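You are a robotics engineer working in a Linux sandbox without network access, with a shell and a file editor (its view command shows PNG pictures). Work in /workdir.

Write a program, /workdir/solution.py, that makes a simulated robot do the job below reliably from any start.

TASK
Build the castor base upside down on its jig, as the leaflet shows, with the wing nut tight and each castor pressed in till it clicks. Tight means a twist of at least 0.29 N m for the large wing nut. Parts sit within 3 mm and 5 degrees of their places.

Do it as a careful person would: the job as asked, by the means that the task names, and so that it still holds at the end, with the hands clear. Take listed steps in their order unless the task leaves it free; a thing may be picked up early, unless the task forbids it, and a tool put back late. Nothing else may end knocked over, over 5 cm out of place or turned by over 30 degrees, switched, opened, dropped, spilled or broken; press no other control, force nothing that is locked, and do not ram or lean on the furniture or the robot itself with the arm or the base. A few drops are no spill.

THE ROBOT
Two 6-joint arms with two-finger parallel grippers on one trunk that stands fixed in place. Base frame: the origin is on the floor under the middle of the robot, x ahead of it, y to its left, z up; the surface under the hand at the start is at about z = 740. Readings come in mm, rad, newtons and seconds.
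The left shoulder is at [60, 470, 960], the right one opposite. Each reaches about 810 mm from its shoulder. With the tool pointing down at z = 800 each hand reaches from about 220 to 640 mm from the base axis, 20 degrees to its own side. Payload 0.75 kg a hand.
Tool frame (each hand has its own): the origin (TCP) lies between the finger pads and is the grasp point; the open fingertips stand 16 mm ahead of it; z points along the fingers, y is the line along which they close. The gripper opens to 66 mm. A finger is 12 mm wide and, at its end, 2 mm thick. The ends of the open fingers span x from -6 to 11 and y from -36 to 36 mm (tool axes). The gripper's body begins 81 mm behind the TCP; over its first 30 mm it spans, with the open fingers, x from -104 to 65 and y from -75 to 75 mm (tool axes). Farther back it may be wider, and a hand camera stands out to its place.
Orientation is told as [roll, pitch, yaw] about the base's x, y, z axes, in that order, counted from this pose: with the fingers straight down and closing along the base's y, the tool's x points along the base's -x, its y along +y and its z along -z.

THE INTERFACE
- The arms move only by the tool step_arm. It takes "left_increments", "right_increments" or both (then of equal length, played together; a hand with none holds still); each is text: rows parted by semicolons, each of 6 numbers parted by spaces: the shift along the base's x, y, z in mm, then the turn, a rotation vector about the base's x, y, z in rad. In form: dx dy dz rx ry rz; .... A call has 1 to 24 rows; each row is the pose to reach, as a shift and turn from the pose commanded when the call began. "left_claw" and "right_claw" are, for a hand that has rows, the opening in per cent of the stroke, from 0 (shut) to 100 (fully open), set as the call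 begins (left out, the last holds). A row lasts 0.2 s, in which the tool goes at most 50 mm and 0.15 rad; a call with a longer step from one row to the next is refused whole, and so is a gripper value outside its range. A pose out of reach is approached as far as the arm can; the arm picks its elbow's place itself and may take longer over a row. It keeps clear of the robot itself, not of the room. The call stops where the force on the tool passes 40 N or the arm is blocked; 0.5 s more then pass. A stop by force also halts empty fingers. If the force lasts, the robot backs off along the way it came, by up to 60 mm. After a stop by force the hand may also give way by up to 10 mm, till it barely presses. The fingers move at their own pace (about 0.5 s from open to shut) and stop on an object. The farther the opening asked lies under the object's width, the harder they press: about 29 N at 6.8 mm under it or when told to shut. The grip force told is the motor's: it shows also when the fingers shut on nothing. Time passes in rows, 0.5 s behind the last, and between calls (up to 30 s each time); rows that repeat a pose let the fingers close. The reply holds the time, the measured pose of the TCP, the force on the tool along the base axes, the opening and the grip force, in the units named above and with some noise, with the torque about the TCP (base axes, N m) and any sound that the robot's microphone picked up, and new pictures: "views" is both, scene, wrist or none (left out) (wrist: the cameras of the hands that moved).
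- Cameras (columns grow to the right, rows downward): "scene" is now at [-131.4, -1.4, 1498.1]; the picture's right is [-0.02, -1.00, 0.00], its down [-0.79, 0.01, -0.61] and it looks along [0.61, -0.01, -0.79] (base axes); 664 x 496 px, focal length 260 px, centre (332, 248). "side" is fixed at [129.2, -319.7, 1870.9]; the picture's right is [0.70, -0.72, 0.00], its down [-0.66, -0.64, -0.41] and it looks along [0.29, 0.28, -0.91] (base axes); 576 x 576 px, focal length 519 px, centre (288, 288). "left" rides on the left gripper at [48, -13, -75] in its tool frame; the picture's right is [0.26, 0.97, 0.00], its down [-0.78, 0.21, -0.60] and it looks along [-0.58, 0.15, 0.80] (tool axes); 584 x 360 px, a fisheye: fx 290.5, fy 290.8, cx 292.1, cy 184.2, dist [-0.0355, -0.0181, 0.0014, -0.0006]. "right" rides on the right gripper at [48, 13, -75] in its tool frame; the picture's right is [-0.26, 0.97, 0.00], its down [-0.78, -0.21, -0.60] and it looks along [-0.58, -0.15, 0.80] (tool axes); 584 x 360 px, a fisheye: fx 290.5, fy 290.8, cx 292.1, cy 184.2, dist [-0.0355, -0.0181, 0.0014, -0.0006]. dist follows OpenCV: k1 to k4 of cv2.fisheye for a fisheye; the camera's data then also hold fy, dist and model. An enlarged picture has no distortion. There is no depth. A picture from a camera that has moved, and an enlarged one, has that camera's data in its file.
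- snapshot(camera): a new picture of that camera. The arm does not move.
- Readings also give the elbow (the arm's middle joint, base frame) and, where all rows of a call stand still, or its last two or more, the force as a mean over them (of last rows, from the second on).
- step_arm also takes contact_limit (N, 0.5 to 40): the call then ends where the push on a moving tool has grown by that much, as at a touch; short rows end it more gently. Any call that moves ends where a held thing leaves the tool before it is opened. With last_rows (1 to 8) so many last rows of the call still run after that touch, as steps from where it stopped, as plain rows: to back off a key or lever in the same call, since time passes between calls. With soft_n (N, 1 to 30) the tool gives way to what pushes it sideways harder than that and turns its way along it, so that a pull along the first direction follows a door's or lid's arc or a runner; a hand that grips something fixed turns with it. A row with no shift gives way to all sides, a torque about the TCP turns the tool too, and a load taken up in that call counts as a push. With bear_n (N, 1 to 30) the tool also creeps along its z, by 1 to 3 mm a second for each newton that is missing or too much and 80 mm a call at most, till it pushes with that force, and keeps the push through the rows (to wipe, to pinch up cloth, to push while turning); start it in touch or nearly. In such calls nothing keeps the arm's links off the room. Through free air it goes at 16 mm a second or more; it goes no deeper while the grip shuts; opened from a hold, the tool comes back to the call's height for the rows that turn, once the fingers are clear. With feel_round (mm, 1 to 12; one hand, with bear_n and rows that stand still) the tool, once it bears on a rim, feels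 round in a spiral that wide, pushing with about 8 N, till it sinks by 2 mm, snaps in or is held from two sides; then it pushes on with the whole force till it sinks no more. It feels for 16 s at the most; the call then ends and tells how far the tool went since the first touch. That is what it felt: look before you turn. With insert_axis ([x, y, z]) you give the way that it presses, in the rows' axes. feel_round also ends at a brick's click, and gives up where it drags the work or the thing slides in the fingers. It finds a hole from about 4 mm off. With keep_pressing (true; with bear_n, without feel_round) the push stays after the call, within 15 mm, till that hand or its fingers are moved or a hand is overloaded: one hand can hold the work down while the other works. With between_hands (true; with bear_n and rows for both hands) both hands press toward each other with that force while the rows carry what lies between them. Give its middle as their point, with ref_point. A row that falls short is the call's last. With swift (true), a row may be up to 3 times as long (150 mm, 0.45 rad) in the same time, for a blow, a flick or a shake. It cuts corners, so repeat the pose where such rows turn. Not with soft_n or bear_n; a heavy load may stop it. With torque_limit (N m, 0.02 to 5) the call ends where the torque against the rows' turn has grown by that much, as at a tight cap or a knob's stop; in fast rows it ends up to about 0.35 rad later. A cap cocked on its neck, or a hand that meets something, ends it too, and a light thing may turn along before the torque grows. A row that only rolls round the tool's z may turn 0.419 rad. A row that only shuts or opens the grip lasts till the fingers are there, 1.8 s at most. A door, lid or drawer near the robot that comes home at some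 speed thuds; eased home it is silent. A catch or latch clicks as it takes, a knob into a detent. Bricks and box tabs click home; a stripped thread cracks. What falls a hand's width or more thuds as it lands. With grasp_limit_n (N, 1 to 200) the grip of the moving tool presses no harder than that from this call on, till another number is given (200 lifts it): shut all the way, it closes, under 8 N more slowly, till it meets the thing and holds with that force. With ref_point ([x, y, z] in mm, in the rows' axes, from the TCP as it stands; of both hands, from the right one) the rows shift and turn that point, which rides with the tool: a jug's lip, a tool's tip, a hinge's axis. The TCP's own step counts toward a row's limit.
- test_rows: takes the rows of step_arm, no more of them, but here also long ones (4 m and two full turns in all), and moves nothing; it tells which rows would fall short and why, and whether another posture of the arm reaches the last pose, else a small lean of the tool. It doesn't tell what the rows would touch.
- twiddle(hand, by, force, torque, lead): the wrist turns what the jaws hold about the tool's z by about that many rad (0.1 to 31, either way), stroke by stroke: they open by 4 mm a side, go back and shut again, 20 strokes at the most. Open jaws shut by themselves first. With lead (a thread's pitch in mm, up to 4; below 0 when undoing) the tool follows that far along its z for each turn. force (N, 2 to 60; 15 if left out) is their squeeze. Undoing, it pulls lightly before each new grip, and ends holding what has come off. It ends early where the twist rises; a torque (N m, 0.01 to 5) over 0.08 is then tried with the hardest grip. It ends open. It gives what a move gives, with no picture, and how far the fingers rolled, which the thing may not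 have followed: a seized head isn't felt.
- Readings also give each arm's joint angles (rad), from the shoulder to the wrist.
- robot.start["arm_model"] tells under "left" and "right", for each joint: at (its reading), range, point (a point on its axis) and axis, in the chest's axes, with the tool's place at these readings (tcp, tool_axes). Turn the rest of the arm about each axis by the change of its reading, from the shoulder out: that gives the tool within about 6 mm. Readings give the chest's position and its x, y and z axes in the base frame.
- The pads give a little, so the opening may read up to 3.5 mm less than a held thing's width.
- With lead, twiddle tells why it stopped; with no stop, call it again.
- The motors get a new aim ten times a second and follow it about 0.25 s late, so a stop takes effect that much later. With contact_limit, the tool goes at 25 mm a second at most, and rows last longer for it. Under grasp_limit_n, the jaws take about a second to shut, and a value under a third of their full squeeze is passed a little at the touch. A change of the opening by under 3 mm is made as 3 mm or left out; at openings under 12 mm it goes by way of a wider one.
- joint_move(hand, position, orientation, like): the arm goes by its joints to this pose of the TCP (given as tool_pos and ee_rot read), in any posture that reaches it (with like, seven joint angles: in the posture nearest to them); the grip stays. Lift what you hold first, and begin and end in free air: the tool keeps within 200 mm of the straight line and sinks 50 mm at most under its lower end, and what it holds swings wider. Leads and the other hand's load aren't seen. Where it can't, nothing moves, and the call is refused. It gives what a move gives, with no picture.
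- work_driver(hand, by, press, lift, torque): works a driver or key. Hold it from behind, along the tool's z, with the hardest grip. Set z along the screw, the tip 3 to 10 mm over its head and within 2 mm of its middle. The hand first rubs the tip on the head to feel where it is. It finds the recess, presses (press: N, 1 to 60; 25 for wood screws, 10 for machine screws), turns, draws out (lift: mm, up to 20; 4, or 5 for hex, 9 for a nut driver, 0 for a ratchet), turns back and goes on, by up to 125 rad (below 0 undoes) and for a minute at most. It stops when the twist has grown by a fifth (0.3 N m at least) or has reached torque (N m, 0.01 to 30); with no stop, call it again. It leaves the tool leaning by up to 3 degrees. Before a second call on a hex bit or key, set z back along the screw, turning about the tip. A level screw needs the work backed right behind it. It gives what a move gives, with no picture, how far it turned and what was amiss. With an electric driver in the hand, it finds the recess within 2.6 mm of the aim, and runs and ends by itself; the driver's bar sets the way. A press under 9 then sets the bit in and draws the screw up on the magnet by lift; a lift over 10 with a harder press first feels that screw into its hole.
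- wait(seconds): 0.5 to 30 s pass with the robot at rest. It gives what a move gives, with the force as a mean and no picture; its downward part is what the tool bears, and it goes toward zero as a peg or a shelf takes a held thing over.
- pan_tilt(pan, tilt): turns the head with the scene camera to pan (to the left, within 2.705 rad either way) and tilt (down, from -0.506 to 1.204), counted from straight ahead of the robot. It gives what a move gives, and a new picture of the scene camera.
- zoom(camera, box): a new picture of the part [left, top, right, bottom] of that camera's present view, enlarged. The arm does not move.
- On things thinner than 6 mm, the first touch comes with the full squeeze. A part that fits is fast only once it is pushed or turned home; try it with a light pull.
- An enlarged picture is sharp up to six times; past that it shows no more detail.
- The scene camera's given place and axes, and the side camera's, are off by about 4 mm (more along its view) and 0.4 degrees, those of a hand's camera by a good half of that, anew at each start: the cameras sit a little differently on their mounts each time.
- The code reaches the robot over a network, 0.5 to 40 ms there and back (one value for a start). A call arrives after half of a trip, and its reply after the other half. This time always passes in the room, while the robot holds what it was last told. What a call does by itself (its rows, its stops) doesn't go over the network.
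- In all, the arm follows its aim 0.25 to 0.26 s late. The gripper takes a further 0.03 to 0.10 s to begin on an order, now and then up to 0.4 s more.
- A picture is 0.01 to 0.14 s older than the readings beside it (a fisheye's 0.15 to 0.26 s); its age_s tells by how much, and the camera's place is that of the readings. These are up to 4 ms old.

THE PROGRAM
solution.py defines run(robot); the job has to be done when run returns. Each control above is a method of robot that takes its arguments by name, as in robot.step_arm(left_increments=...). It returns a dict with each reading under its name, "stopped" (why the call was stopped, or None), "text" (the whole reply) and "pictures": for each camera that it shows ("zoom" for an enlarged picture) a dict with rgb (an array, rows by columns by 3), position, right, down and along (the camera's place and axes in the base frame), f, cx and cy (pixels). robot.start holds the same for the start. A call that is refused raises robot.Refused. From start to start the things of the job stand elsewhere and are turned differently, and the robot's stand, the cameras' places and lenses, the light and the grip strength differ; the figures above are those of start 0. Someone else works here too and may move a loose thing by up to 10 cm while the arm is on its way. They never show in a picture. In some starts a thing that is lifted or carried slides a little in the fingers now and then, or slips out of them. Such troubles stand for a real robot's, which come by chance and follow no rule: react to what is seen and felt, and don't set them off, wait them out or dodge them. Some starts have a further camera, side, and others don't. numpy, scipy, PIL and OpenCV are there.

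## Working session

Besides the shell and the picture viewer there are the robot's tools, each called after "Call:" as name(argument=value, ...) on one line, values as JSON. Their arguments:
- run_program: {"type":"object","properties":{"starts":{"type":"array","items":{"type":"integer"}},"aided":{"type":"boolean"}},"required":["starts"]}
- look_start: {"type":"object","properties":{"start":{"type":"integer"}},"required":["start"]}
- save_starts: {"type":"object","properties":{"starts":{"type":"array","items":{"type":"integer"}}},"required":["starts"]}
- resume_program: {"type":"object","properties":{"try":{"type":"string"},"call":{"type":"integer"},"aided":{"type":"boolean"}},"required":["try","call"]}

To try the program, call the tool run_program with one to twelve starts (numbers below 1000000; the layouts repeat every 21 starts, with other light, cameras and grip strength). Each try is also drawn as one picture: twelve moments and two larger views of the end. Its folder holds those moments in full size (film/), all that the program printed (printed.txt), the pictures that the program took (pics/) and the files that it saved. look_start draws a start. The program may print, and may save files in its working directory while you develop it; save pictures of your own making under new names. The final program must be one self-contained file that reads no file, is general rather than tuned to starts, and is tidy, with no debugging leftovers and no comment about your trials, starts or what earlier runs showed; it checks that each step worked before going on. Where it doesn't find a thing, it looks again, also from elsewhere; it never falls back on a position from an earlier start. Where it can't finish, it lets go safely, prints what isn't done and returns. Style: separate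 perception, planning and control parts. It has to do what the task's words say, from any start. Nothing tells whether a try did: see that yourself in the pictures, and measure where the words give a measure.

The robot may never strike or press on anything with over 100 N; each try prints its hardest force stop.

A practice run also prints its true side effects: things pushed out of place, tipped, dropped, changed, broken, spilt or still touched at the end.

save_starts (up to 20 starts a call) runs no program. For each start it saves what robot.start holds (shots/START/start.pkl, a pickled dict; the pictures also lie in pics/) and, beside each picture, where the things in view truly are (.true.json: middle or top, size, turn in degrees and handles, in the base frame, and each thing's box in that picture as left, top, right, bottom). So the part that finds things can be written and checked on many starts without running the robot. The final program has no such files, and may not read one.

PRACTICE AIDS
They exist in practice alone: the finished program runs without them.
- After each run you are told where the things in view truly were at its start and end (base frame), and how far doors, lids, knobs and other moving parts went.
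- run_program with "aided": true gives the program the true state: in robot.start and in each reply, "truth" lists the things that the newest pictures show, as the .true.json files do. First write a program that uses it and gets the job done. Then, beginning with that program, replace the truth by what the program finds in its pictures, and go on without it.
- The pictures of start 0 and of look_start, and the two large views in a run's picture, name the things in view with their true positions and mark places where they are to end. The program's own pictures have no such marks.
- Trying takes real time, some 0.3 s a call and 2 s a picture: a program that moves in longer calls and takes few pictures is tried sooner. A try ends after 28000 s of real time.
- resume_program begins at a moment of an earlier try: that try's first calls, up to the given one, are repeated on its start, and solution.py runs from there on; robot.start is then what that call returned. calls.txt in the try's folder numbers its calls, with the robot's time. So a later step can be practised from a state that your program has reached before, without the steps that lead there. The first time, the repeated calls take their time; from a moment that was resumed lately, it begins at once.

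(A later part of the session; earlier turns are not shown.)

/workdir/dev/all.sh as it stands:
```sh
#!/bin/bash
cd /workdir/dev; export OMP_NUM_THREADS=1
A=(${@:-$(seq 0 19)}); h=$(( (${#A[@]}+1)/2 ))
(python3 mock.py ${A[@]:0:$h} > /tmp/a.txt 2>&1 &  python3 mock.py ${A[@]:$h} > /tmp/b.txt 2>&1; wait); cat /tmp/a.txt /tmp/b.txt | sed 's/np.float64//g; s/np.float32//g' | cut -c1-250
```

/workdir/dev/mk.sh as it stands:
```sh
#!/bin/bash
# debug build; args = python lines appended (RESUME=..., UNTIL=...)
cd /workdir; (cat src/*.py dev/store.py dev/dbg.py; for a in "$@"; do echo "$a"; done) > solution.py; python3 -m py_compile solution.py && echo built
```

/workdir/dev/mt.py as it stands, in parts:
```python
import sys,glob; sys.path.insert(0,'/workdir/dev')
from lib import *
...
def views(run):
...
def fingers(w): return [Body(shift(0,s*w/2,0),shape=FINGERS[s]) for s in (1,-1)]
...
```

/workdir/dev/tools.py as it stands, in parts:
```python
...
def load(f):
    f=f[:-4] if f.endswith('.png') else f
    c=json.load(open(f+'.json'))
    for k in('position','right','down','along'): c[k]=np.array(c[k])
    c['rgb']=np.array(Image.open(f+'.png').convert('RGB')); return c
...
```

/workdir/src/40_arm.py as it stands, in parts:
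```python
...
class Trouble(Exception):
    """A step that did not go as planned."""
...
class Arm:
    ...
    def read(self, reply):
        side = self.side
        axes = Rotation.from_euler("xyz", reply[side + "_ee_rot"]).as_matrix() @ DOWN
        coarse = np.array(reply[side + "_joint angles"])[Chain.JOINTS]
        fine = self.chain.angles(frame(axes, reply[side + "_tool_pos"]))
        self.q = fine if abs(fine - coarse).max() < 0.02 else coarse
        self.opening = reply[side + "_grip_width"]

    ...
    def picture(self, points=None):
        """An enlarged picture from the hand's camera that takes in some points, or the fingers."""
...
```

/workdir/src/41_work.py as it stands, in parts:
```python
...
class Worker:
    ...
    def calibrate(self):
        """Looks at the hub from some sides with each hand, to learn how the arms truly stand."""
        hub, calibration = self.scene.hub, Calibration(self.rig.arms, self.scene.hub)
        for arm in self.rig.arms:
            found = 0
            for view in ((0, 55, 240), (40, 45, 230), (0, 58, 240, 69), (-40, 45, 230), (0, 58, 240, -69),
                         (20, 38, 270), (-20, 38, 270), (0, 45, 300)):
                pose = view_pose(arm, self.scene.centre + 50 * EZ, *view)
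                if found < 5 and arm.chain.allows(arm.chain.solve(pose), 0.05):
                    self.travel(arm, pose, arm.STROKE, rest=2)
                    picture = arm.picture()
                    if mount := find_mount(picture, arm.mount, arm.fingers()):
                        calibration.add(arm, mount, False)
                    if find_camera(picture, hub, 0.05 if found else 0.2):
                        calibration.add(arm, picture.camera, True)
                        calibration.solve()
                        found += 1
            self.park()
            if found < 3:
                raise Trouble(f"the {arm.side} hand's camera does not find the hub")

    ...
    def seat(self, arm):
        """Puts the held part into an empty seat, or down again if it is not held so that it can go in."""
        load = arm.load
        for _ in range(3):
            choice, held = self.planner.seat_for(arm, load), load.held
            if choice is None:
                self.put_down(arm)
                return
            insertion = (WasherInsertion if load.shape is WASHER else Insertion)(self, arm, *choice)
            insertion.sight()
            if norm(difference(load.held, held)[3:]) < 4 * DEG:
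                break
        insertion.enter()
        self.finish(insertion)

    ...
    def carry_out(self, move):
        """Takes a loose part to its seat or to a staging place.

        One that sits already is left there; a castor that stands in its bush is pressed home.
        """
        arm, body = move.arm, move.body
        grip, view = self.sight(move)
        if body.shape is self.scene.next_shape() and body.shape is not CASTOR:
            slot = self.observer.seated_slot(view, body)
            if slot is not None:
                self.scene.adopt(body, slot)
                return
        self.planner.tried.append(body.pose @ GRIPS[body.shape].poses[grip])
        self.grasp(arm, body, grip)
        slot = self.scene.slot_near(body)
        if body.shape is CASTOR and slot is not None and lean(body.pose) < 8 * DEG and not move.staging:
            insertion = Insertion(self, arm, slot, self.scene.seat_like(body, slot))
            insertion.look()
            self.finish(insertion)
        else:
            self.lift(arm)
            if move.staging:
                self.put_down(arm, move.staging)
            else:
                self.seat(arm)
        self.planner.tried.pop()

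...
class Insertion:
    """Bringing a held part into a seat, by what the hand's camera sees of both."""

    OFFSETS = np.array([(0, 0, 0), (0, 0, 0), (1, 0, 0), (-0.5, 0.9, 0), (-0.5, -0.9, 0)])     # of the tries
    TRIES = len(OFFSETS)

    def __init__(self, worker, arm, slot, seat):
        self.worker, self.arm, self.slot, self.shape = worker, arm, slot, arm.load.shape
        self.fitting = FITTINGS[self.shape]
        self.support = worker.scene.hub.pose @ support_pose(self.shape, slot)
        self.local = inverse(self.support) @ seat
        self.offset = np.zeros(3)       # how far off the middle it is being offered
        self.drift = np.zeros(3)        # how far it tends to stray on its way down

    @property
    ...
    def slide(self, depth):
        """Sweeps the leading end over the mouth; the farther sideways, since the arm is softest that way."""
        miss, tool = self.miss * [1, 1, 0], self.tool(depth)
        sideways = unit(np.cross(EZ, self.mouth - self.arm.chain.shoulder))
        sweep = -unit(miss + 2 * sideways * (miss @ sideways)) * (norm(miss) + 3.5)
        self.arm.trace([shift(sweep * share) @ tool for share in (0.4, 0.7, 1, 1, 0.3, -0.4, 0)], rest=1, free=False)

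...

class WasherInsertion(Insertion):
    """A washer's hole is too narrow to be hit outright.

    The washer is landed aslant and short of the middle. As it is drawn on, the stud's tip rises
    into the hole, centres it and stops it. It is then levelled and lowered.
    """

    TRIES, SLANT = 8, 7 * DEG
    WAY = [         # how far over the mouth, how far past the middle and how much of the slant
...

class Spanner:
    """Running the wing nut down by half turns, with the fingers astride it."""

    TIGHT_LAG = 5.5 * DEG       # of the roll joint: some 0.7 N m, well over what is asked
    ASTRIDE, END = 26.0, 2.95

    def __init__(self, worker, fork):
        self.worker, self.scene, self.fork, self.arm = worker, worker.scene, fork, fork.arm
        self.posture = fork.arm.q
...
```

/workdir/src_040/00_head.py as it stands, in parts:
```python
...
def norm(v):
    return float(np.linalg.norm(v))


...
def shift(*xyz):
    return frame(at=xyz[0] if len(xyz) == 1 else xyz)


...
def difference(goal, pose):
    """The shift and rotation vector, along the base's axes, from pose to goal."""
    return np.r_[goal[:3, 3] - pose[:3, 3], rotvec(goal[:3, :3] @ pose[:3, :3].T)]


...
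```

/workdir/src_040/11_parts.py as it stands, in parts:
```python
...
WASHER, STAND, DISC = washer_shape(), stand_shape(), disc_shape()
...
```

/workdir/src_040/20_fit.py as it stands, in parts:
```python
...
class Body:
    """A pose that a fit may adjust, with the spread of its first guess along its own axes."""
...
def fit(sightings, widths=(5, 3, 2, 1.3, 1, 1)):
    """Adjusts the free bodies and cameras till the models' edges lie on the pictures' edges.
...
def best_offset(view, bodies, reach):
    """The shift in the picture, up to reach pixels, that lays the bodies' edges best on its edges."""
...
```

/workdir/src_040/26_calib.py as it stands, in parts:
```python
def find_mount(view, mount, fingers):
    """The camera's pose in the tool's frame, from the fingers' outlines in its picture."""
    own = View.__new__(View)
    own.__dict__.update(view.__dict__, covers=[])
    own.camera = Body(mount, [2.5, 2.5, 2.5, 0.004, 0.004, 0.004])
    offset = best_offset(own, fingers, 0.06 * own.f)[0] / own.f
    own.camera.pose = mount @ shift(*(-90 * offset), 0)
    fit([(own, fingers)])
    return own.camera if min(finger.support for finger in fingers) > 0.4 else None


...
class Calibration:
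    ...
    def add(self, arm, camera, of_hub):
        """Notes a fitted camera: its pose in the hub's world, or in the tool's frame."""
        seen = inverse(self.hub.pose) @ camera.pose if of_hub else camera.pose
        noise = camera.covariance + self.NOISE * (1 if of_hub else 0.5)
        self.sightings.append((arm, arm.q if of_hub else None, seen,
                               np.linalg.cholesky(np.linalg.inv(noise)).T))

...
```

```bash
cd /workdir; python3 - <<'E'
import sys; sys.path.insert(0,'/workdir/dev'); from sub import sub
sub('26_calib.py',('''    own.camera = Body(mount, [2.5, 2.5, 2.5, 0.004, 0.004, 0.004])
    offset = best_offset(own, fingers, 0.06 * own.f)[0] / own.f
    own.camera.pose = mount @ shift(*(-90 * offset), 0)
    fit([(own, fingers)])
    return own.camera if min(finger.support for finger in fingers) > 0.4 else None
''','''    fits = []
    for depth in (0, -2.5, 2.5, -5, 5, -7.5, 7.5):
        own.camera = Body(mount, [2.5, 2.5, 2.5, 0.004, 0.004, 0.004])
        own.camera.pose = mount @ shift(0, 0, depth)
        own.camera.pose = own.camera.pose @ shift(*(-90 * best_offset(own, fingers, 0.08 * own.f)[0] / own.f), 0)
        fit([(own, fingers)])
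        fits.append((min(finger.support for finger in fingers), own.camera))
    support, camera = max(fits, key=lambda pair: pair[0])
    for f in fingers: f.support=support
    find_mount.all=[p[0] for p in fits]
    return camera if support > 0.6 else None
'''))
E
cat > dev/mt2.py <<'E'
from mt import *
for run in sys.argv[1:]:
    res={}
    try: V=views(run)
    except Exception as e: print(run,e); continue
    for side,v,m,w,n in V:
        if side not in res: res[side]=[]; m0=m
        F=fingers(w); t=time.process_time(); c=find_mount(v,m0,F)
        res[side].append(np.r_[difference(c.pose,m0)*U if c else np.full(6,np.nan),F[0].support,sum(a>.6 for a in find_mount.all),norm(difference(m,m0)[:3])])
    for s,r in res.items():
        r=np.array(r); print(run,s[0],len(r),'mean',r[:,:3].mean(0).round(1),'ptp',np.ptp(r[:,:6],axis=0).round(2),'sup %.2f'%r[:,6].min(),'hits',r[:,7].astype(int),'told var %.1f'%r[:,8].max())
print(time.process_time()-t)
E
cd dev; cd ..; OMP_NUM_THREADS=1 PYTHONPATH=dev python3 dev/mt2.py $(cd runs; ls -d 03[5689]* 040*)
```

```text
Traceback (most recent call last):
  File "/workdir/dev/mt2.py", line 1, in <module>
    from mt import *
  File "/workdir/dev/mt.py", line 2, in <module>
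    from lib import *
  File "/workdir/dev/lib.py", line 3, in <module>
    for _f in sorted(glob.glob('/workdir/src/*.py')): exec(compile(open(_f).read(),_f,'exec'))
                                                      ~~~~^^^^^^^^^^^^^^^^^^^^^^^^^^^^^^^^^^^^
  File "/workdir/src/00_head.py", line 12, in <module>
    import cv2
ModuleNotFoundError: No module named 'cv2'
```

```bash
cd /workdir; echo $PYTHONPATH; OMP_NUM_THREADS=1 python3 dev/mt2.py $(cd runs; ls -d 03[5689]* 040*)
```

```text
035_start24 l 5 mean [-3.8  0.4 -0.6] ptp [0.06 0.06 0.2  0.05 0.04 0.04] sup 0.76 hits [5 5 6 4 5] told var 0.7
035_start24 r 5 mean [ 3.3  1.2 -3.1] ptp [0.07 0.06 0.14 0.03 0.08 0.05] sup 0.78 hits [4 4 4 4 4] told var 2.6
035_start34 l 5 mean [-0.5  0.6  0.5] ptp [0.05 0.12 0.11 0.04 0.07 0.07] sup 0.76 hits [4 4 4 5 4] told var 0.6
035_start34 r 5 mean [-0.7  2.6  0.4] ptp [0.07 0.08 0.19 0.05 0.07 0.08] sup 0.77 hits [5 4 5 3 4] told var 1.4
035_start39 l 4 mean [ 1.5 -0.5 -2.3] ptp [0.06 0.1  0.14 0.03 0.07 0.07] sup 0.77 hits [5 5 4 5] told var 0.7
035_start39 r 5 mean [0.2 1.7 2. ] ptp [0.07 0.1  0.17 0.04 0.04 0.05] sup 0.75 hits [3 4 5 4 4] told var 2.9
035_start47 l 5 mean [ 0.1 -1.1  1.6] ptp [0.05 0.12 0.13 0.03 0.03 0.07] sup 0.79 hits [4 4 5 5 4] told var 0.6
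035_start47 r 5 mean [-6.2 -2.8  5.2] ptp [0.09 0.14 0.19 0.05 0.08 0.12] sup 0.70 hits [2 2 2 2 2] told var 2.0
036_start42 l 5 mean [ 3.1  0.5 -2.6] ptp [0.07 0.08 0.22 0.06 0.04 0.04] sup 0.76 hits [4 4 4 4 4] told var 0.7
036_start42 r 5 mean [ 2.4 -0.1  2. ] ptp [0.05 0.08 0.13 0.03 0.04 0.04] sup 0.78 hits [5 5 5 5 5] told var 2.2
036_start43 l 4 mean [-0.   0.2 -0.6] ptp [0.03 0.07 0.18 0.02 0.03 0.06] sup 0.79 hits [5 5 4 5] told var 0.4
036_start43 r 5 mean [0.3 3.3 0.4] ptp [0.03 0.07 0.09 0.04 0.04 0.04] sup 0.75 hits [4 4 5 4 5] told var 2.5
036_start49 l 4 mean [-3.   0.7  2. ] ptp [0.08 0.1  0.12 0.05 0.05 0.04] sup 0.79 hits [4 4 4 4] told var 0.5
036_start49 r 5 mean [ 2.7  0.6 -0.6] ptp [0.06 0.07 0.05 0.01 0.05 0.05] sup 0.79 hits [5 5 5 5 5] told var 2.2
036_start68 l 5 mean [ 0.5 -0.2 -0.6] ptp [0.03 0.12 0.14 0.02 0.03 0.07] sup 0.79 hits [4 5 4 4 4] told var 1.0
036_start68 r 5 mean [-0.7 -1.3  2.2] ptp [0.06 0.08 0.1  0.03 0.06 0.05] sup 0.76 hits [4 4 5 5 5] told var 1.4
038_start52 l 4 mean [-0.4 -1.3 -3.4] ptp [0.06 0.09 0.1  0.03 0.02 0.07] sup 0.77 hits [4 4 4 4] told var 0.8
038_start52 r 5 mean [-3.  -0.4  2.3] ptp [0.04 0.03 0.07 0.04 0.04 0.04] sup 0.80 hits [4 5 4 4 4] told var 2.3
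038_start53 l 3 mean [ 1.   0.3 -2.7] ptp [0.05 0.09 0.07 0.02 0.04 0.06] sup 0.78 hits [5 5 5] told var 0.3
038_start53 r 5 mean [1.5 2.8 2.8] ptp [0.03 0.08 0.19 0.06 0.04 0.07] sup 0.77 hits [4 4 4 4 4] told var 2.2
038_start64 l 4 mean [ 2.1 -1.7  1.3] ptp [0.05 0.13 0.12 0.03 0.05 0.08] sup 0.76 hits [4 4 4 4] told var 0.6
038_start64 r 5 mean [ 4.2 -4.2 -1.4] ptp [0.04 0.13 0.11 0.04 0.04 0.06] sup 0.77 hits [5 4 5 5 5] told var 2.6
038_start70 l 4 mean [-0.9 -2.3 -1.6] ptp [0.05 0.03 0.08 0.03 0.05 0.03] sup 0.77 hits [5 5 4 5] told var 0.8
038_start70 r 5 mean [ 3.9  1.7 -1.5] ptp [0.06 0.16 0.14 0.05 0.05 0.06] sup 0.77 hits [4 4 4 4 4] told var 2.3
039_start20 l 4 mean [-0.8  1.8  0. ] ptp [0.05 0.08 0.15 0.04 0.07 0.03] sup 0.78 hits [4 4 5 4] told var 0.7
039_start20 r 5 mean [ 2.5 -4.  -2.3] ptp [0.08 0.07 0.14 0.04 0.06 0.03] sup 0.77 hits [5 4 5 4 4] told var 2.8
039_start73 l 4 mean [ 1.9  1.9 -0.2] ptp [0.06 0.05 0.07 0.03 0.07 0.03] sup 0.78 hits [5 6 5 5] told var 0.4
039_start73 r 5 mean [ 3.8 -1.2 -0.2] ptp [0.05 0.07 0.08 0.03 0.08 0.04] sup 0.75 hits [4 4 4 5 5] told var 2.9
039_start74 l 3 mean [ 1.8  2.7 -1.2] ptp [0.07 0.06 0.1  0.02 0.06 0.04] sup 0.81 hits [5 4 4] told var 0.4
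039_start74 r 5 mean [-3.6 -1.2  2.6] ptp [0.05 0.07 0.09 0.04 0.04 0.03] sup 0.78 hits [4 4 4 4 4] told var 1.9
039_start85 l 4 mean [ 0.2 -0.3 -0.8] ptp [0.08 0.06 0.04 0.02 0.07 0.05] sup 0.78 hits [4 4 4 4] told var 0.5
039_start85 r 5 mean [ 0.1  0.6 -1.7] ptp [0.06 0.06 0.12 0.04 0.06 0.03] sup 0.78 hits [4 5 4 4 5] told var 2.1
040_start23 l 5 mean [-1.  -0.9 -0.3] ptp [0.09 0.06 0.11 0.04 0.09 0.04] sup 0.76 hits [3 4 3 3 4] told var 0.8
040_start23 r 5 mean [ 1.  -1.3 -2.3] ptp [0.04 0.09 0.09 0.05 0.05 0.04] sup 0.76 hits [5 5 4 4 4] told var 1.6
040_start25 l 5 mean [-2.7 -0.4  1.2] ptp [0.06 0.13 0.13 0.06 0.06 0.07] sup 0.78 hits [3 4 4 5 5] told var 0.8
040_start25 r 5 mean [ 1.3 -4.7 -1.5] ptp [0.04 0.09 0.06 0.02 0.04 0.06] sup 0.76 hits [5 4 5 3 4] told var 2.3
040_start27 l 5 mean [ 1.  -0.6 -2.8] ptp [0.06 0.17 0.15 0.05 0.07 0.09] sup 0.79 hits [5 5 5 4 5] told var 0.7
040_start27 r 5 mean [ 2.8  1.9 -2.5] ptp [0.07 0.11 0.12 0.04 0.05 0.07] sup 0.80 hits [4 4 4 4 4] told var 1.3
040_start95 l 3 mean [-2.4 -2.1  0.6] ptp [0.01 0.04 0.07 0.01 0.02 0.03] sup 0.77 hits [5 5 5] told var 0.5
040_start95 r 5 mean [ 3.4  3.6 -2.1] ptp [0.08 0.14 0.06 0.04 0.09 0.07] sup 0.77 hits [3 3 3 3 3] told var 3.2
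0.16019259099999772
```

```bash
cd /workdir; diff src_040/12_fittings.py src/12_fittings.py; grep -n -A28 "def enter" src_040/41_work.py; cat src/90_job.py
```

```text
14d13
<     firm: bool = True           # whether it stays as it is held when it is pushed over the rim
23c22
<     WASHER: Fitting(1, shift(0, 0, HUB_TOP + DISC_TOP), HUB, STUD_TOP - HUB_TOP - DISC_TOP, 7.5, 0.6, 2, False),
---
>     WASHER: Fitting(1, shift(0, 0, HUB_TOP + DISC_TOP), HUB, STUD_TOP - HUB_TOP - DISC_TOP, 7.5, 0.6, bite=2),
379:    def entered(self):
380-        entry, bite = self.fitting.entry, self.fitting.bite
381-        return self.miss[2] < entry - bite and norm(self.miss[:2]) < max(2 * bite, 3)
382-
383-    def tool(self, height):
384-        return shift(self.offset + height * EZ) @ self.seat @ inverse(self.arm.load.held)
385-
386-    @property
387-    def mouth(self):
388-        return apply(self.seat, self.fitting.tip) + self.fitting.entry * EZ
389-
390-    def look(self, doubt=3.0):
391-        """Fits the part and its seat anew; tells whether both were seen."""
392-        on_leg = self.fitting.support is LEG
393-        around = field(self.mouth, 32) if on_leg else field(self.worker.scene.centre + 55 * EZ, 45)
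394-        view, body = self.worker.look_at_load(self.arm, np.r_[around, field(self.mouth, 20)])
395-        support = self.worker.observer.find_support(view, self.shape, self.slot, self.support, [body], doubt)
396-        if support is not None:
397-            self.support = support
398-        return support is not None and body.support > 0
399-
400-    def sight(self):
401-        """Finds the seat from over it, or from behind or beside that if it does not show well there."""
402-        arm, space, over = self.arm, Space(self.worker.scene), self.tool(self.fitting.entry + 14)
403-        back = unit((over @ arm.mount)[:3, 2] * [-1, -1, 0])
404-        steps = [back * distance for distance in (35, 70, 105)]
405-        steps += [np.cross(EZ, back) * side + EZ * rise for rise in (0, 20) for side in (50, -50)]
406-        poses = [over] + [space.above(shift(step) @ over, arm.points(), 5) for step in steps]
407-        poses = [pose for pose in poses if arm.chain.allows(arm.chain.solve(pose), -0.02)]
--
436:    def enter(self):
437-        """Gets the leading end into the mouth. Where it lands on the rim it is slid in, or offered anew."""
438-        entry, play, drift = self.fitting.entry, self.fitting.play, np.zeros(3)
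439-        depth = entry - self.fitting.bite - (6 if self.fitting.firm else 3.5)
440-        for offset in self.OFFSETS:
441-            self.offset = self.support[:3, :3] @ self.fitting.lead + offset * play - drift
442-            self.align()
443-            self.arm.line(self.tool(depth), pace=4, rest=1, free=False)
444-            self.offset = np.zeros(3)
445-            seen = self.look()
446-            drift = np.clip(drift + self.miss * [0.5, 0.5, 0], -2.5 * play, 2.5 * play)
447-            for _ in range(2 if self.fitting.firm else 0):
448-                if seen and not self.entered and norm(self.miss[:2]) < 5:
449-                    self.slide(depth)
450-                    seen = self.look()
451-            if self.entered:
452-                return
453-            self.arm.line(raised(self.arm.pose, entry + 6 - self.miss[2]), pace=6)
454-            if not seen or self.shape is LEG:       # which may have turned the hub
455-                self.sight()
456-        raise Trouble(f"the {self.shape.name} does not go into its seat")
457-
458-    def slide(self, depth):
459-        """Sweeps the leading end over the mouth; the farther sideways, since the arm is softest that way."""
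460-        miss, tool = self.miss * [1, 1, 0], self.tool(depth)
461-        sideways = unit(np.cross(EZ, self.mouth - self.arm.chain.shoulder))
462-        sweep = -unit(miss + 2 * sideways * (miss @ sideways)) * (norm(miss) + 3.5)
463-        self.arm.trace([shift(sweep * share) @ tool for share in (0.4, 0.7, 1, 1, 0.3, -0.4, 0)], rest=1, free=False)
464-


# ======================================================================================
# The job
# ======================================================================================

class Job:
    """Works through the leaflet, one checked step at a time."""

    STEPS, TROUBLES = 120, 20       # after so many the job is given up

    def __init__(self, rig):
        self.rig = rig
        for arm in rig.arms:
            arm.sync()
            arm.follow([arm.chain.solve(park_pose(arm.chain))], arm.STROKE)
        hub = find_hub(rig.head_view()) or find_hub(rig.head_view())
        if hub is None:
            raise Trouble("the hub on its jig is not to be seen")
        self.worker = Worker(rig, Scene(hub))
        self.worker.calibrate()
        self.scene, self.planner = self.worker.scene, self.worker.planner
        self.scene.start()
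        self.surveyed = None        # the stage in which the head last looked over the work top
        self.steps = self.troubles = self.searches = 0
        self.returns = 0            # the pushes so far to turn the hub back as it stood
        self.upset = False

    def run(self):
        while self.steps < self.STEPS and self.troubles < self.TROUBLES:
            self.steps += 1
            try:
                if not self.step():
                    return
            except Replan:
                continue
            except Mislaid as mislaid:
                self.planner.hints.append(mislaid.body.centre)
                self.surveyed = None
            except Trouble as trouble:
                print(f"Trying again: {trouble}.")
                self.troubles, self.upset, self.surveyed = self.troubles + 1, True, None

    def step(self):
        """Does the next thing that is to be done; tells whether there was any."""
        scene, worker = self.scene, self.worker
        shape = scene.next_shape()
        stage = {BUSH: "bushes", CASTOR: "castors", None: "end"}.get(shape, "base")
        if self.upset:
            worker.recover()
            self.upset = False
        elif (NUT, 0) in scene.fitted and not scene.tight and self.surveyed:
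            worker.tighten()
        elif self.surveyed != stage:
            worker.survey()
            self.surveyed = stage
        elif shape is not None:
            return self.fit_one(shape)
        elif abs(scene.turned) > 2.5 * DEG and self.returns < 8:
            self.returns += 1
            self.turn_hub(-scene.turned)
        else:
            worker.park()
            return False
        return True

    def fit_one(self, shape):
        """Takes a step toward fitting one part of a kind; tells whether there is hope of finding one."""
        scene, planner = self.scene, self.planner
        bodies = self.find(shape)
        if not bodies:
            scene.phantoms, self.surveyed, self.searches = [], None, self.searches + 1
            return self.searches < 3
        sitting = [body for body in scene.riders() if body.shape is shape]
        blocking = scene.in_the_way() if shape is LEG else []
        others = [body for body in blocking if body not in bodies]
        if sitting and (move := planner.fitting_move(sitting)):
            self.surveyed = None        # taking it out may disturb what lies under it
            self.worker.carry_out(move)
        elif others:
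            self.clear(others[0])
        elif angle := planner.hub_turn(bodies):
            self.turn_hub(angle)
        else:
            bodies = blocking or bodies
            self.carry_out(planner.fitting_move(bodies) or self.uncover(bodies), bodies)
        return True

    def uncover(self, bodies):
        """Turns the legs out of the way to one of some parts; gives a move that takes it, or None."""
        choice = self.planner.freeing_turn(bodies)
        if choice is None:
            return None
        body, angle = choice
        self.worker.turn_hub(angle)
        return self.planner.fitting_move([body]) or self.planner.clearing_move(body)

    def find(self, shape):
        """The loose parts of a kind. If none is known, the hands' cameras search the work top."""
        for point in self.planner.search_points():
            if any(body.shape is shape for body in self.scene.loose):
                break
            self.worker.inspect(point, shape)
        return [body for body in self.scene.loose if body.shape is shape]

    def turn_hub(self, angle):
        blocking = [body for body in self.scene.in_the_way() if body not in self.scene.riders()]
        if blocking:
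            self.clear(blocking[0])
        else:
            self.worker.turn_hub(angle)

    def clear(self, body):
        self.carry_out(self.planner.clearing_move(body) or self.planner.freeing_move([body]), [body])

    def carry_out(self, move, bodies):
        """Makes a move. If there is none for some parts, they are to be found and measured anew."""
        if move is None:
            for body in bodies:
                self.scene.forget(body)
                self.planner.hints.append(body.centre)
            raise Trouble(f"no way was found to take the {bodies[0].shape.name}")
        self.worker.carry_out(move)

    def undone(self):
        """What is still to do, in words."""
        counts = {shape.name: len(self.scene.empty(shape)) for shape in FITTINGS}
        return ([f"{count} x {name} not fitted" for name, count in counts.items() if count]
                + ["wing nut not tight"] * (not self.scene.tight))

    def stand_down(self):
        """Leaves the hands empty and clear of the work."""
        for attempt in range(4):
            with contextlib.suppress(Trouble):
                for arm in self.rig.arms:
                    if arm.load and attempt >= 2:
                        self.worker.put_back(arm)
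                self.worker.recover()
                self.worker.park()
                return


def run(robot):
    try:
        job = Job(Rig(robot))
    except Trouble as trouble:
        print(f"Nothing is built: {trouble}.")
        return
    job.run()
    job.stand_down()
    print("Not done: " + "; ".join(job.undone()) + "." if job.undone() else "The castor base is built.")
```

```bash
cd /workdir; python3 - <<'E'
import sys,re; sys.path.insert(0,'/workdir/dev'); from sub import sub
import shutil; shutil.copy('src_040/12_fittings.py','src/12_fittings.py')
old=open('src_040/41_work.py').read(); new=open('src/41_work.py').read()
enter=old[old.index('    def enter(self):'):old.index('    def slide(self')]
new=new[:new.index('    def enter(self):')]+enter+new[new.index('    def slide(self'):]
new=new[:new.index('class WasherInsertion')]+new[new.index('class Spanner'):]
open('src/41_work.py','w').write(new)
sub('41_work.py',('(WasherInsertion if load.shape is WASHER else Insertion)(self','Insertion(self'),
('    TRIES = len(OFFSETS)\n',''),
("        self.drift = np.zeros(3)        # how far it tends to stray on its way down\n",''),
('''            found = 0
''','''            found, mounted = 0, False
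'''),
('''                    if mount := find_mount(picture, arm.mount, arm.fingers()):
                        calibration.add(arm, mount, False)
''','''                    if mount := find_mount(picture, arm.mount, arm.fingers()):
                        calibration.add(arm, mount, False)
                        mounted = True
'''),
('if found < 5 and arm.chain','if (found < 5 or not mounted) and arm.chain'),
('''            if found < 3:
                raise Trouble(f"the {arm.side} hand's camera does not find the hub")''','''            if found < 3 or not mounted:
                raise Trouble(f"the {arm.side} hand's camera does not find the hub and its own fingers")'''))
sub('26_calib.py',('(0, -2.5, 2.5, -5, 5, -7.5, 7.5)','np.arange(-10, 10.1, 2.5)'),
("    for f in fingers: f.support=support\n    find_mount.all=[p[0] for p in fits]\n",""),
("""from the fingers' outlines in its picture.\"\"\"""","""from the fingers' outlines in its picture; or None.\"\"\""""))
E
sed -n 1,18p src/26_calib.py; for r in runs/03[5689]* runs/040*; do echo $r $(grep -a " cal " -A1 $r/notes.txt | tr -d '\n' | sed 's/.* cal //; s/\].*//; s/  */ /g'); done
```

```text
def find_mount(view, mount, fingers):
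    """The camera's pose in the tool's frame, from the fingers' outlines in its picture; or None."""
    own = View.__new__(View)
    own.__dict__.update(view.__dict__, covers=[])
    fits = []
    for depth in np.arange(-10, 10.1, 2.5):
        own.camera = Body(mount, [2.5, 2.5, 2.5, 0.004, 0.004, 0.004])
        own.camera.pose = mount @ shift(0, 0, depth)
        own.camera.pose = own.camera.pose @ shift(*(-90 * best_offset(own, fingers, 0.08 * own.f)[0] / own.f), 0)
        fit([(own, fingers)])
        fits.append((min(finger.support for finger in fingers), own.camera))
    support, camera = max(fits, key=lambda pair: pair[0])
    return camera if support > 0.6 else None


def find_camera(view, hub, doubt):
runs/035_start24 [0.7 1. 0.7 1.4 0.5 0.9 0.3 1.5 0.4 0.5 0.6 0.9 0.4 0.5 0.3 1. 0.7 0.5 0.4 0.5
runs/035_start34 [0.3 0.7 0.1 1.1 0.3 0.6 0.4 0.5 0.5 1.1 0.3 1.2 0.2 1.4 0.6 0.7 0.6 1.4 0.4 0.8
runs/035_start39 [0.3 0.5 0.4 0.8 0.4 0.7 0.3 0.8 0.5 0.5 0.4 1.1 0.4 0.8 0.4 0.4 0.4 0.6
runs/035_start47 [0.3 0.6 0.3 0.6 0.3 0.9 0.2 0.4 0.3 0.6 1. 0.8 0.7 1. 0.3 0.9 0.3 0.8
runs/036_start42 [0.8 0.9 0.5 1.1 0.4 1.1 0.4 0.6 0.3 0.5 0.3 1. 0.4 0.8 0.6 1.6 0.4 0.9 0.7 0.7
runs/036_start43 [0.5 1.1 0.6 0.9 0.4 1.3 0.1 0.5 0.8 0.7 0.5 0.7 0.6 1.1 0.4 1.4 0.5 0.5
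runs/036_start49 [0.4 0.6 0.3 1. 0.5 0.8 0.5 0.7 0.4 0.5 0.4 1.3 0.3 1.9 0.4 1.4 0.5 0.9
runs/036_start68 [0.6 1. 0.4 1.2 0.4 0.7 0.3 0.5 0.1 0.7 1. 0.7 0.9 1. 0.5 1.3 0.3 0.8 0.3 1.2
runs/038_start52 [0.3 1.3 0.4 0.8 0.2 0.9 0.1 1.4 0.3 1.2 0.3 0.6 0.4 1.1 0.4 0.6 0.3 0.5
runs/038_start53 [0.3 0.5 0.2 0.7 0.5 1. 0.4 0.7 0.4 0.7 0.5 1. 0.3 0.9 0.3 1.1
runs/038_start64 [0.4 1. 0.3 1. 0.3 1. 0.4 0.6 0.4 0.7 0.2 1.3 0.3 0.9 0.3 1.2 0.3 1.4
runs/038_start70 [0.2 1. 0.2 1.5 0.2 0.7 0.3 0.9 0.3 0.7 0.5 1.5 0.4 1. 0.5 1.8 0.2 0.7
runs/039_start20 [0.4 0.8 0.4 1. 0.3 1.3 0.2 1.2 0.6 1.2 0.8 1. 0.4 0.9 0.7 0.7 0.7 0.8
runs/039_start73 [0.2 1. 0.5 0.7 0.3 0.8 0.2 0.9 0.9 0.7 0.1 0.7 0.3 0.6 0.2 0.8 0.3 1.4
runs/039_start74 [0.4 0.5 0.5 0.8 0.4 0.6 0.2 0.7 0.2 0.7 0.2 0.8 0.2 0.9 0.2 1.2
runs/039_start85 [0.2 1.4 0.4 1. 0.3 1.5 0.3 0.8 0.3 0.9 0.2 1.2 0.1 0.7 0.3 1.1 0.3 0.7
runs/040_start23 [0.3 1.4 0.5 1.7 0.1 0.8 0.5 4.8 0.4 1.1 0.4 0.6 0.5 1.7 0.4 1.2 0.4 1.5 0.4 0.9
runs/040_start25 [0.6 0.6 0.6 1.2 0.4 1.2 0.3 0.8 0.4 0.5 0.3 0.7 0.2 0.8 0.3 0.9 0.2 0.5 0.4 0.5
runs/040_start27 [1. 0.5 0.7 1. 0.9 1.2 0.9 0.8 0.8 1.6 1. 1.6 0.8 7.1 0.8 5.6 0.6 4.1 0.7 2.
runs/040_start95 [0.4 0.9 0.6 0.9 0.6 1.1 0.9 2.5 0.9 4.5 0.8 9. 0.9 3.9 0.8 4.8
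```

```bash
cd /workdir; dev/all.sh 0 1 3 7 10 11 2>&1 | tail -12; dev/mk.sh "Job.TROUBLES=10"; cp -r src src_046; tail -3 solution.py
```

```text
0 ok t 865 cpu 36 calls 545 pics 125 stage 5 turns 8 tuck 0 {'bush': 1.05, 'leg': 0.95, 'cast': 0.99, 'clam': 1.16, 'wash': 0.83, 'wing': 1.14}
1 ok t 864 cpu 41 calls 556 pics 129 stage 7 turns 6 tuck 0 {'bush': 0.93, 'leg': 0.76, 'cast': 1.06, 'clam': 1.2, 'wash': 0.94, 'wing': 1.17}
3 ok t 915 cpu 35 calls 569 pics 128 stage 6 turns 8 tuck 2 {'cast': 1.59, 'leg': 0.93, 'clam': 1.16, 'wash': 0.82, 'wing': 1.05, 'bush': 0.73}
7 ok t 811 cpu 28 calls 512 pics 120 stage 4 turns 6 tuck 0 {'bush': 0.97, 'leg': 0.91, 'cast': 1.18, 'clam': 1.29, 'wash': 0.94, 'wing': 1.17}
10 ok t 852 cpu 31 calls 527 pics 123 stage 5 turns 6 tuck 0 {'bush': 0.64, 'leg': 0.93, 'clam': 1.24, 'wash': 1.0, 'wing': 1.06, 'cast': 1.04}
11 ok t 983 cpu 48 calls 618 pics 138 stage 10 turns 6 tuck 1 {'bush': 0.87, 'leg': 0.94, 'cast': 1.01, 'clam': 1.51, 'wash': 1.12, 'wing': 1.02}
built
    except Exception: print(traceback.format_exc()[-900:]); note(traceback.format_exc())
    finally: pickle.dump(LOG,open('log.pkl','wb')); note('END')
Job.TROUBLES=10
```

Call:
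run_program(starts=[48,32,29,30])

```text
start 48: the program ran to its end; ended at 1199 s after 1043 calls; force stops 0; side effects: none; picture: runs/046_start48/film.png
truly, at the start (base frame, mm): stool leg middle [329.0, 413.0, 760.0], turned 88.0 degrees; castor bush middle [535.0, -264.0, 752.0], turned 53.0 degrees; stool leg middle [282.0, 212.0, 760.0], turned -91.0 degrees; castor bush middle [478.0, -359.0, 752.0], turned 115.0 degrees; stool leg middle [445.0, 321.0, 760.0], turned 78.0 degrees; castor bush middle [461.0, -242.0, 752.0], turned 27.0 degrees; stool leg middle [541.0, 403.0, 760.0], turned 91.0 degrees; castor bush middle [707.0, -170.0, 752.0], turned 5.0 degrees; stool leg middle [666.0, 295.0, 760.0], turned -140.0 degrees; castor bush middle [559.0, -114.0, 764.0], turned -172.0 degrees; clamp disc middle [665.0, -250.0, 748.0], turned -90.0 degrees; clamp washer middle [330.0, -250.0, 763.0], turned -90.0 degrees; stool castor middle [299.0, -456.0, 761.0], turned -95.0 degrees; stool castor middle [379.0, -219.0, 761.0], turned -6.0 degrees; stool castor middle [484.0, -501.0, 761.0], turned 66.0 degrees; stool castor middle [560.0, -459.0, 761.0], turned 50.0 degrees
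truly, at the end (base frame, mm): stool leg middle [543.0, -101.0, 782.0], turned -69.0 degrees; castor bush middle [696.0, 23.0, 790.0], turned -162.0 degrees; stool leg middle [623.0, 19.0, 782.0], turned 3.0 degrees; castor bush middle [569.0, -168.0, 790.0], turned 50.0 degrees; stool leg middle [539.0, 131.0, 782.0], turned 71.0 degrees; castor bush middle [562.0, 199.0, 790.0], turned -139.0 degrees; stool leg middle [398.0, 82.0, 782.0], turned 147.0 degrees; castor bush middle [348.0, -108.0, 790.0], turned -20.0 degrees; stool leg middle [404.0, -62.0, 782.0], turned -141.0 degrees; castor bush middle [338.0, 121.0, 790.0], turned -25.0 degrees; clamp disc middle [500.0, 14.0, 810.0], turned 66.0 degrees; clamp washer middle [500.0, 14.0, 819.0], turned -70.0 degrees; stool castor middle [575.0, -156.0, 810.0], turned 65.0 degrees; stool castor middle [555.0, 212.0, 810.0], turned 118.0 degrees; stool castor middle [361.0, -102.0, 810.0], turned 22.0 degrees; stool castor middle [705.0, 33.0, 810.0], turned 48.0 degrees
Trying again: the right arm stopped: stopped in row 20 (right hand): the held thing left the tool; the commanded pose is now the measured one.
The castor base is built.

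start 32: the program ran to its end; ended at 1219 s after 1010 calls; force stops 0; side effects: none; picture: runs/046_start32/film.png
truly, at the start (base frame, mm): stool leg middle [402.0, 80.0, 760.0], turned -168.0 degrees; castor bush middle [492.0, -608.0, 752.0], turned -153.0 degrees; stool leg middle [341.0, 277.0, 760.0], turned 128.0 degrees; castor bush middle [663.0, -288.0, 752.0], turned -48.0 degrees; stool leg middle [449.0, 232.0, 760.0], turned 91.0 degrees; castor bush middle [351.0, -170.0, 764.0], turned 88.0 degrees; stool leg middle [543.0, 238.0, 760.0], turned 91.0 degrees; castor bush middle [513.0, -664.0, 752.0], turned -106.0 degrees; stool leg middle [702.0, 269.0, 760.0], turned 114.0 degrees; castor bush middle [502.0, -269.0, 764.0], turned 165.0 degrees; clamp disc middle [729.0, -463.0, 748.0], turned 77.0 degrees; clamp washer middle [330.0, -400.0, 763.0], turned -90.0 degrees; stool castor middle [407.0, -401.0, 761.0], turned 40.0 degrees; stool castor middle [550.0, -431.0, 761.0], turned 124.0 degrees; stool castor middle [614.0, -492.0, 761.0], turned 139.0 degrees; stool castor middle [743.0, -412.0, 751.0], turned 95.0 degrees
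truly, at the end (base frame, mm): stool leg middle [543.0, -250.0, 782.0], turned -69.0 degrees; castor bush middle [696.0, -127.0, 790.0], turned -30.0 degrees; stool leg middle [623.0, -131.0, 782.0], turned 3.0 degrees; castor bush middle [345.0, -18.0, 790.0], turned 28.0 degrees; stool leg middle [535.0, -17.0, 782.0], turned 75.0 degrees; castor bush middle [553.0, 53.0, 790.0], turned 141.0 degrees; stool leg middle [402.0, -62.0, 782.0], turned 143.0 degrees; castor bush middle [569.0, -317.0, 790.0], turned 85.0 degrees; stool leg middle [404.0, -210.0, 782.0], turned -141.0 degrees; castor bush middle [348.0, -256.0, 790.0], turned -171.0 degrees; clamp disc middle [501.0, -135.0, 810.0], turned 162.0 degrees; clamp washer middle [500.0, -135.0, 819.0], turned 120.0 degrees; stool castor middle [580.0, -310.0, 810.0], turned 34.0 degrees; stool castor middle [540.0, 56.0, 810.0], turned 165.0 degrees; stool castor middle [336.0, -30.0, 810.0], turned -125.0 degrees; stool castor middle [350.0, -269.0, 810.0], turned -81.0 degrees
The castor base is built.

start 29: the program ran to its end; ended at 1183 s after 986 calls; force stops 1, the hardest at 40 N; side effects: none; picture: runs/046_start29/film.png
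truly, at the start (base frame, mm): stool leg middle [368.0, 424.0, 760.0], turned 91.0 degrees; castor bush middle [592.0, -69.0, 764.0], turned -170.0 degrees; stool leg middle [434.0, 363.0, 760.0], turned -89.0 degrees; castor bush middle [546.0, -245.0, 752.0], turned -54.0 degrees; stool leg middle [695.0, 318.0, 760.0], turned 84.0 degrees; castor bush middle [640.0, -356.0, 752.0], turned 157.0 degrees; stool leg middle [504.0, 389.0, 760.0], turned 89.0 degrees; castor bush middle [585.0, -488.0, 752.0], turned -104.0 degrees; stool leg middle [626.0, 299.0, 760.0], turned 91.0 degrees; castor bush middle [425.0, -467.0, 752.0], turned 93.0 degrees; clamp disc middle [657.0, -199.0, 748.0], turned -164.0 degrees; clamp washer middle [330.0, -250.0, 763.0], turned -90.0 degrees; stool castor middle [342.0, -481.0, 761.0], turned -143.0 degrees; stool castor middle [466.0, -372.0, 761.0], turned -115.0 degrees; stool castor middle [306.0, -301.0, 761.0], turned -125.0 degrees; stool castor middle [639.0, -486.0, 761.0], turned 134.0 degrees
truly, at the end (base frame, mm): stool leg middle [541.0, 130.0, 782.0], turned 70.0 degrees; castor bush middle [567.0, 198.0, 790.0], turned -89.0 degrees; stool leg middle [400.0, 85.0, 782.0], turned 146.0 degrees; castor bush middle [696.0, 19.0, 790.0], turned 116.0 degrees; stool leg middle [540.0, -102.0, 782.0], turned -70.0 degrees; castor bush middle [565.0, -170.0, 790.0], turned 164.0 degrees; stool leg middle [402.0, -59.0, 782.0], turned -142.0 degrees; castor bush middle [340.0, 126.0, 790.0], turned -149.0 degrees; stool leg middle [623.0, 17.0, 782.0], turned 2.0 degrees; castor bush middle [345.0, -104.0, 790.0], turned 158.0 degrees; clamp disc middle [500.0, 14.0, 810.0], turned 41.0 degrees; clamp washer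 middle [500.0, 14.0, 819.0], turned -26.0 degrees; stool castor middle [560.0, 211.0, 810.0], turned 115.0 degrees; stool castor middle [571.0, -157.0, 810.0], turned 63.0 degrees; stool castor middle [327.0, 123.0, 810.0], turned -168.0 degrees; stool castor middle [705.0, 29.0, 810.0], turned 47.0 degrees
Trying again: the right arm stopped: stopped in row 13 (right hand): the force on the tool passed its limit at 40 N (the readings are from after the stop); the commanded pose is now the measured one.
The castor base is built.

start 30: the program ran to its end; ended at 1179 s after 1018 calls; force stops 0; side effects: none; picture: runs/046_start30/film.png
truly, at the start (base frame, mm): stool leg middle [314.0, 380.0, 760.0], turned 90.0 degrees; castor bush middle [475.0, -374.0, 752.0], turned -79.0 degrees; stool leg middle [369.0, 406.0, 760.0], turned 92.0 degrees; castor bush middle [346.0, -3.0, 764.0], turned -86.0 degrees; stool leg middle [440.0, 428.0, 760.0], turned 89.0 degrees; castor bush middle [471.0, -290.0, 752.0], turned -77.0 degrees; stool leg middle [403.0, 227.0, 760.0], turned -161.0 degrees; castor bush middle [272.0, -194.0, 752.0], turned 104.0 degrees; stool leg middle [625.0, 239.0, 760.0], turned 125.0 degrees; castor bush middle [690.0, -364.0, 752.0], turned -136.0 degrees; clamp disc middle [663.0, -196.0, 748.0], turned -1.0 degrees; clamp washer middle [330.0, -250.0, 763.0], turned -90.0 degrees; stool castor middle [366.0, -194.0, 761.0], turned -144.0 degrees; stool castor middle [288.0, -360.0, 761.0], turned -172.0 degrees; stool castor middle [564.0, -521.0, 761.0], turned -116.0 degrees; stool castor middle [653.0, -452.0, 761.0], turned 26.0 degrees
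truly, at the end (base frame, mm): stool leg middle [623.0, 16.0, 782.0], turned 1.0 degrees; castor bush middle [341.0, 126.0, 790.0], turned -143.0 degrees; stool leg middle [542.0, 130.0, 782.0], turned 70.0 degrees; castor bush middle [345.0, -103.0, 790.0], turned 38.0 degrees; stool leg middle [400.0, 86.0, 782.0], turned 145.0 degrees; castor bush middle [696.0, 17.0, 790.0], turned 45.0 degrees; stool leg middle [402.0, -59.0, 782.0], turned -143.0 degrees; castor bush middle [563.0, -171.0, 790.0], turned -171.0 degrees; stool leg middle [540.0, -102.0, 782.0], turned -71.0 degrees; castor bush middle [567.0, 198.0, 790.0], turned 70.0 degrees; clamp disc middle [501.0, 14.0, 810.0], turned 60.0 degrees; clamp washer middle [500.0, 14.0, 819.0], turned 152.0 degrees; stool castor middle [554.0, 192.0, 810.0], turned -158.0 degrees; stool castor middle [343.0, 113.0, 810.0], turned -81.0 degrees; stool castor middle [705.0, 28.0, 810.0], turned 47.0 degrees; stool castor middle [358.0, -105.0, 810.0], turned -9.0 degrees
The castor base is built.
```

```bash
cd /workdir; for r in runs/046*; do echo "== $r"; awk '/MOVE/{n=0;s=0} /look miss/{n++} / slide/{s++} /FITTED/{printf "%s:%d/%d ",substr($4,1,4),n,s}' $r/notes.txt; echo; grep -a "TROUBLE\|STOP\|LOST\|REFUSED\|confirm.*False" $r/notes.txt | sed 's/  */ /g' | cut -c1-210; done
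```

```text
== runs/046_start29
leg:4/0 leg:5/0 leg:4/0 leg:4/0 leg:4/0 clam:3/0 wash:3/0 wing:3/0 bush:4/0 bush:3/0 bush:3/0 bush:3/0 bush:3/0 cast:4/0 cast:4/0 cast:3/0 cast:3/0 cast:4/0 
[442 539s] STOP stopped in row 14 (left hand): the held thing left the tool; the commanded pose is now the measured one
[942 1132s] STOP stopped in row 13 (right hand): the force on the tool passed its limit at 40 N (the readings are from after the stop); the commanded pose is now the measured one
[942 1132s] TROUBLE Stopped the right arm stopped: stopped in row 13 (right hand): the force on the tool passed its limit at 40 N (the readings are from after the stop); the commanded pose is now the measured o
== runs/046_start30
leg:4/0 leg:3/0 leg:5/0 leg:4/0 leg:6/1 clam:4/0 wash:3/0 wing:3/0 bush:3/0 bush:3/0 bush:4/0 bush:3/0 bush:3/0 cast:5/0 cast:4/0 cast:5/0 cast:3/0 cast:3/0 
[197 232s] refine leg LOST s0.00 n0 d[0. 0. 0. 0. 0. 0.] cpu 0.2
[199 235s] TROUBLE Mislaid the leg is not where it was ['fit_one', 'carry_out', '_', 'carry_out', 'sight']
[267 307s] find_load leg LOST s0.00 n0 d[0. 0. 0. 0. 0. 0.] cpu 0.3
[274 314s] find_released leg LOST s0.00 n0 d[0. 0. 0. 0. 0. 0.] leg s0.52 n446 d[ 14.2 4.9 0.6 0.3 0. -11.9] cpu 0.3
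[473 558s] STOP stopped in row 13 (left hand): the held thing left the tool; the commanded pose is now the measured one
[516 606s] STOP stopped in row 1 (left hand): the held thing left the tool; the commanded pose is now the measured one
== runs/046_start32
leg:6/2 leg:4/0 leg:5/0 leg:3/0 leg:3/0 clam:5/1 wash:5/0 wing:3/0 bush:3/0 bush:3/0 bush:3/0 bush:3/0 bush:3/0 cast:3/0 cast:3/0 cast:4/0 cast:4/0 cast:3/0 
== runs/046_start48
leg:5/0 leg:4/0 leg:5/0 leg:5/0 leg:4/0 clam:3/0 wash:3/0 wing:5/0 bush:3/0 bush:3/0 bush:3/0 bush:5/0 bush:3/0 cast:4/0 cast:3/0 cast:4/0 cast:3/0 cast:5/0 
[69 91s] STOP stopped in row 20 (right hand): the held thing left the tool; the commanded pose is now the measured one
[69 91s] TROUBLE Stopped the right arm stopped: stopped in row 20 (right hand): the held thing left the tool; the commanded pose is now the measured one ['fit_one', 'clear', 'carry_out', '_', 'carry_out', 'put_
[437 498s] STOP stopped in row 13 (left hand): the held thing left the tool; the commanded pose is now the measured one
[462 534s] STOP stopped in row 13 (left hand): the held thing left the tool; the commanded pose is now the measured one
[510 584s] STOP stopped in row 1 (left hand): the held thing left the tool; the commanded pose is now the measured one
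[522 596s] STOP stopped in row 1 (left hand): the held thing left the tool; the commanded pose is now the measured one
```

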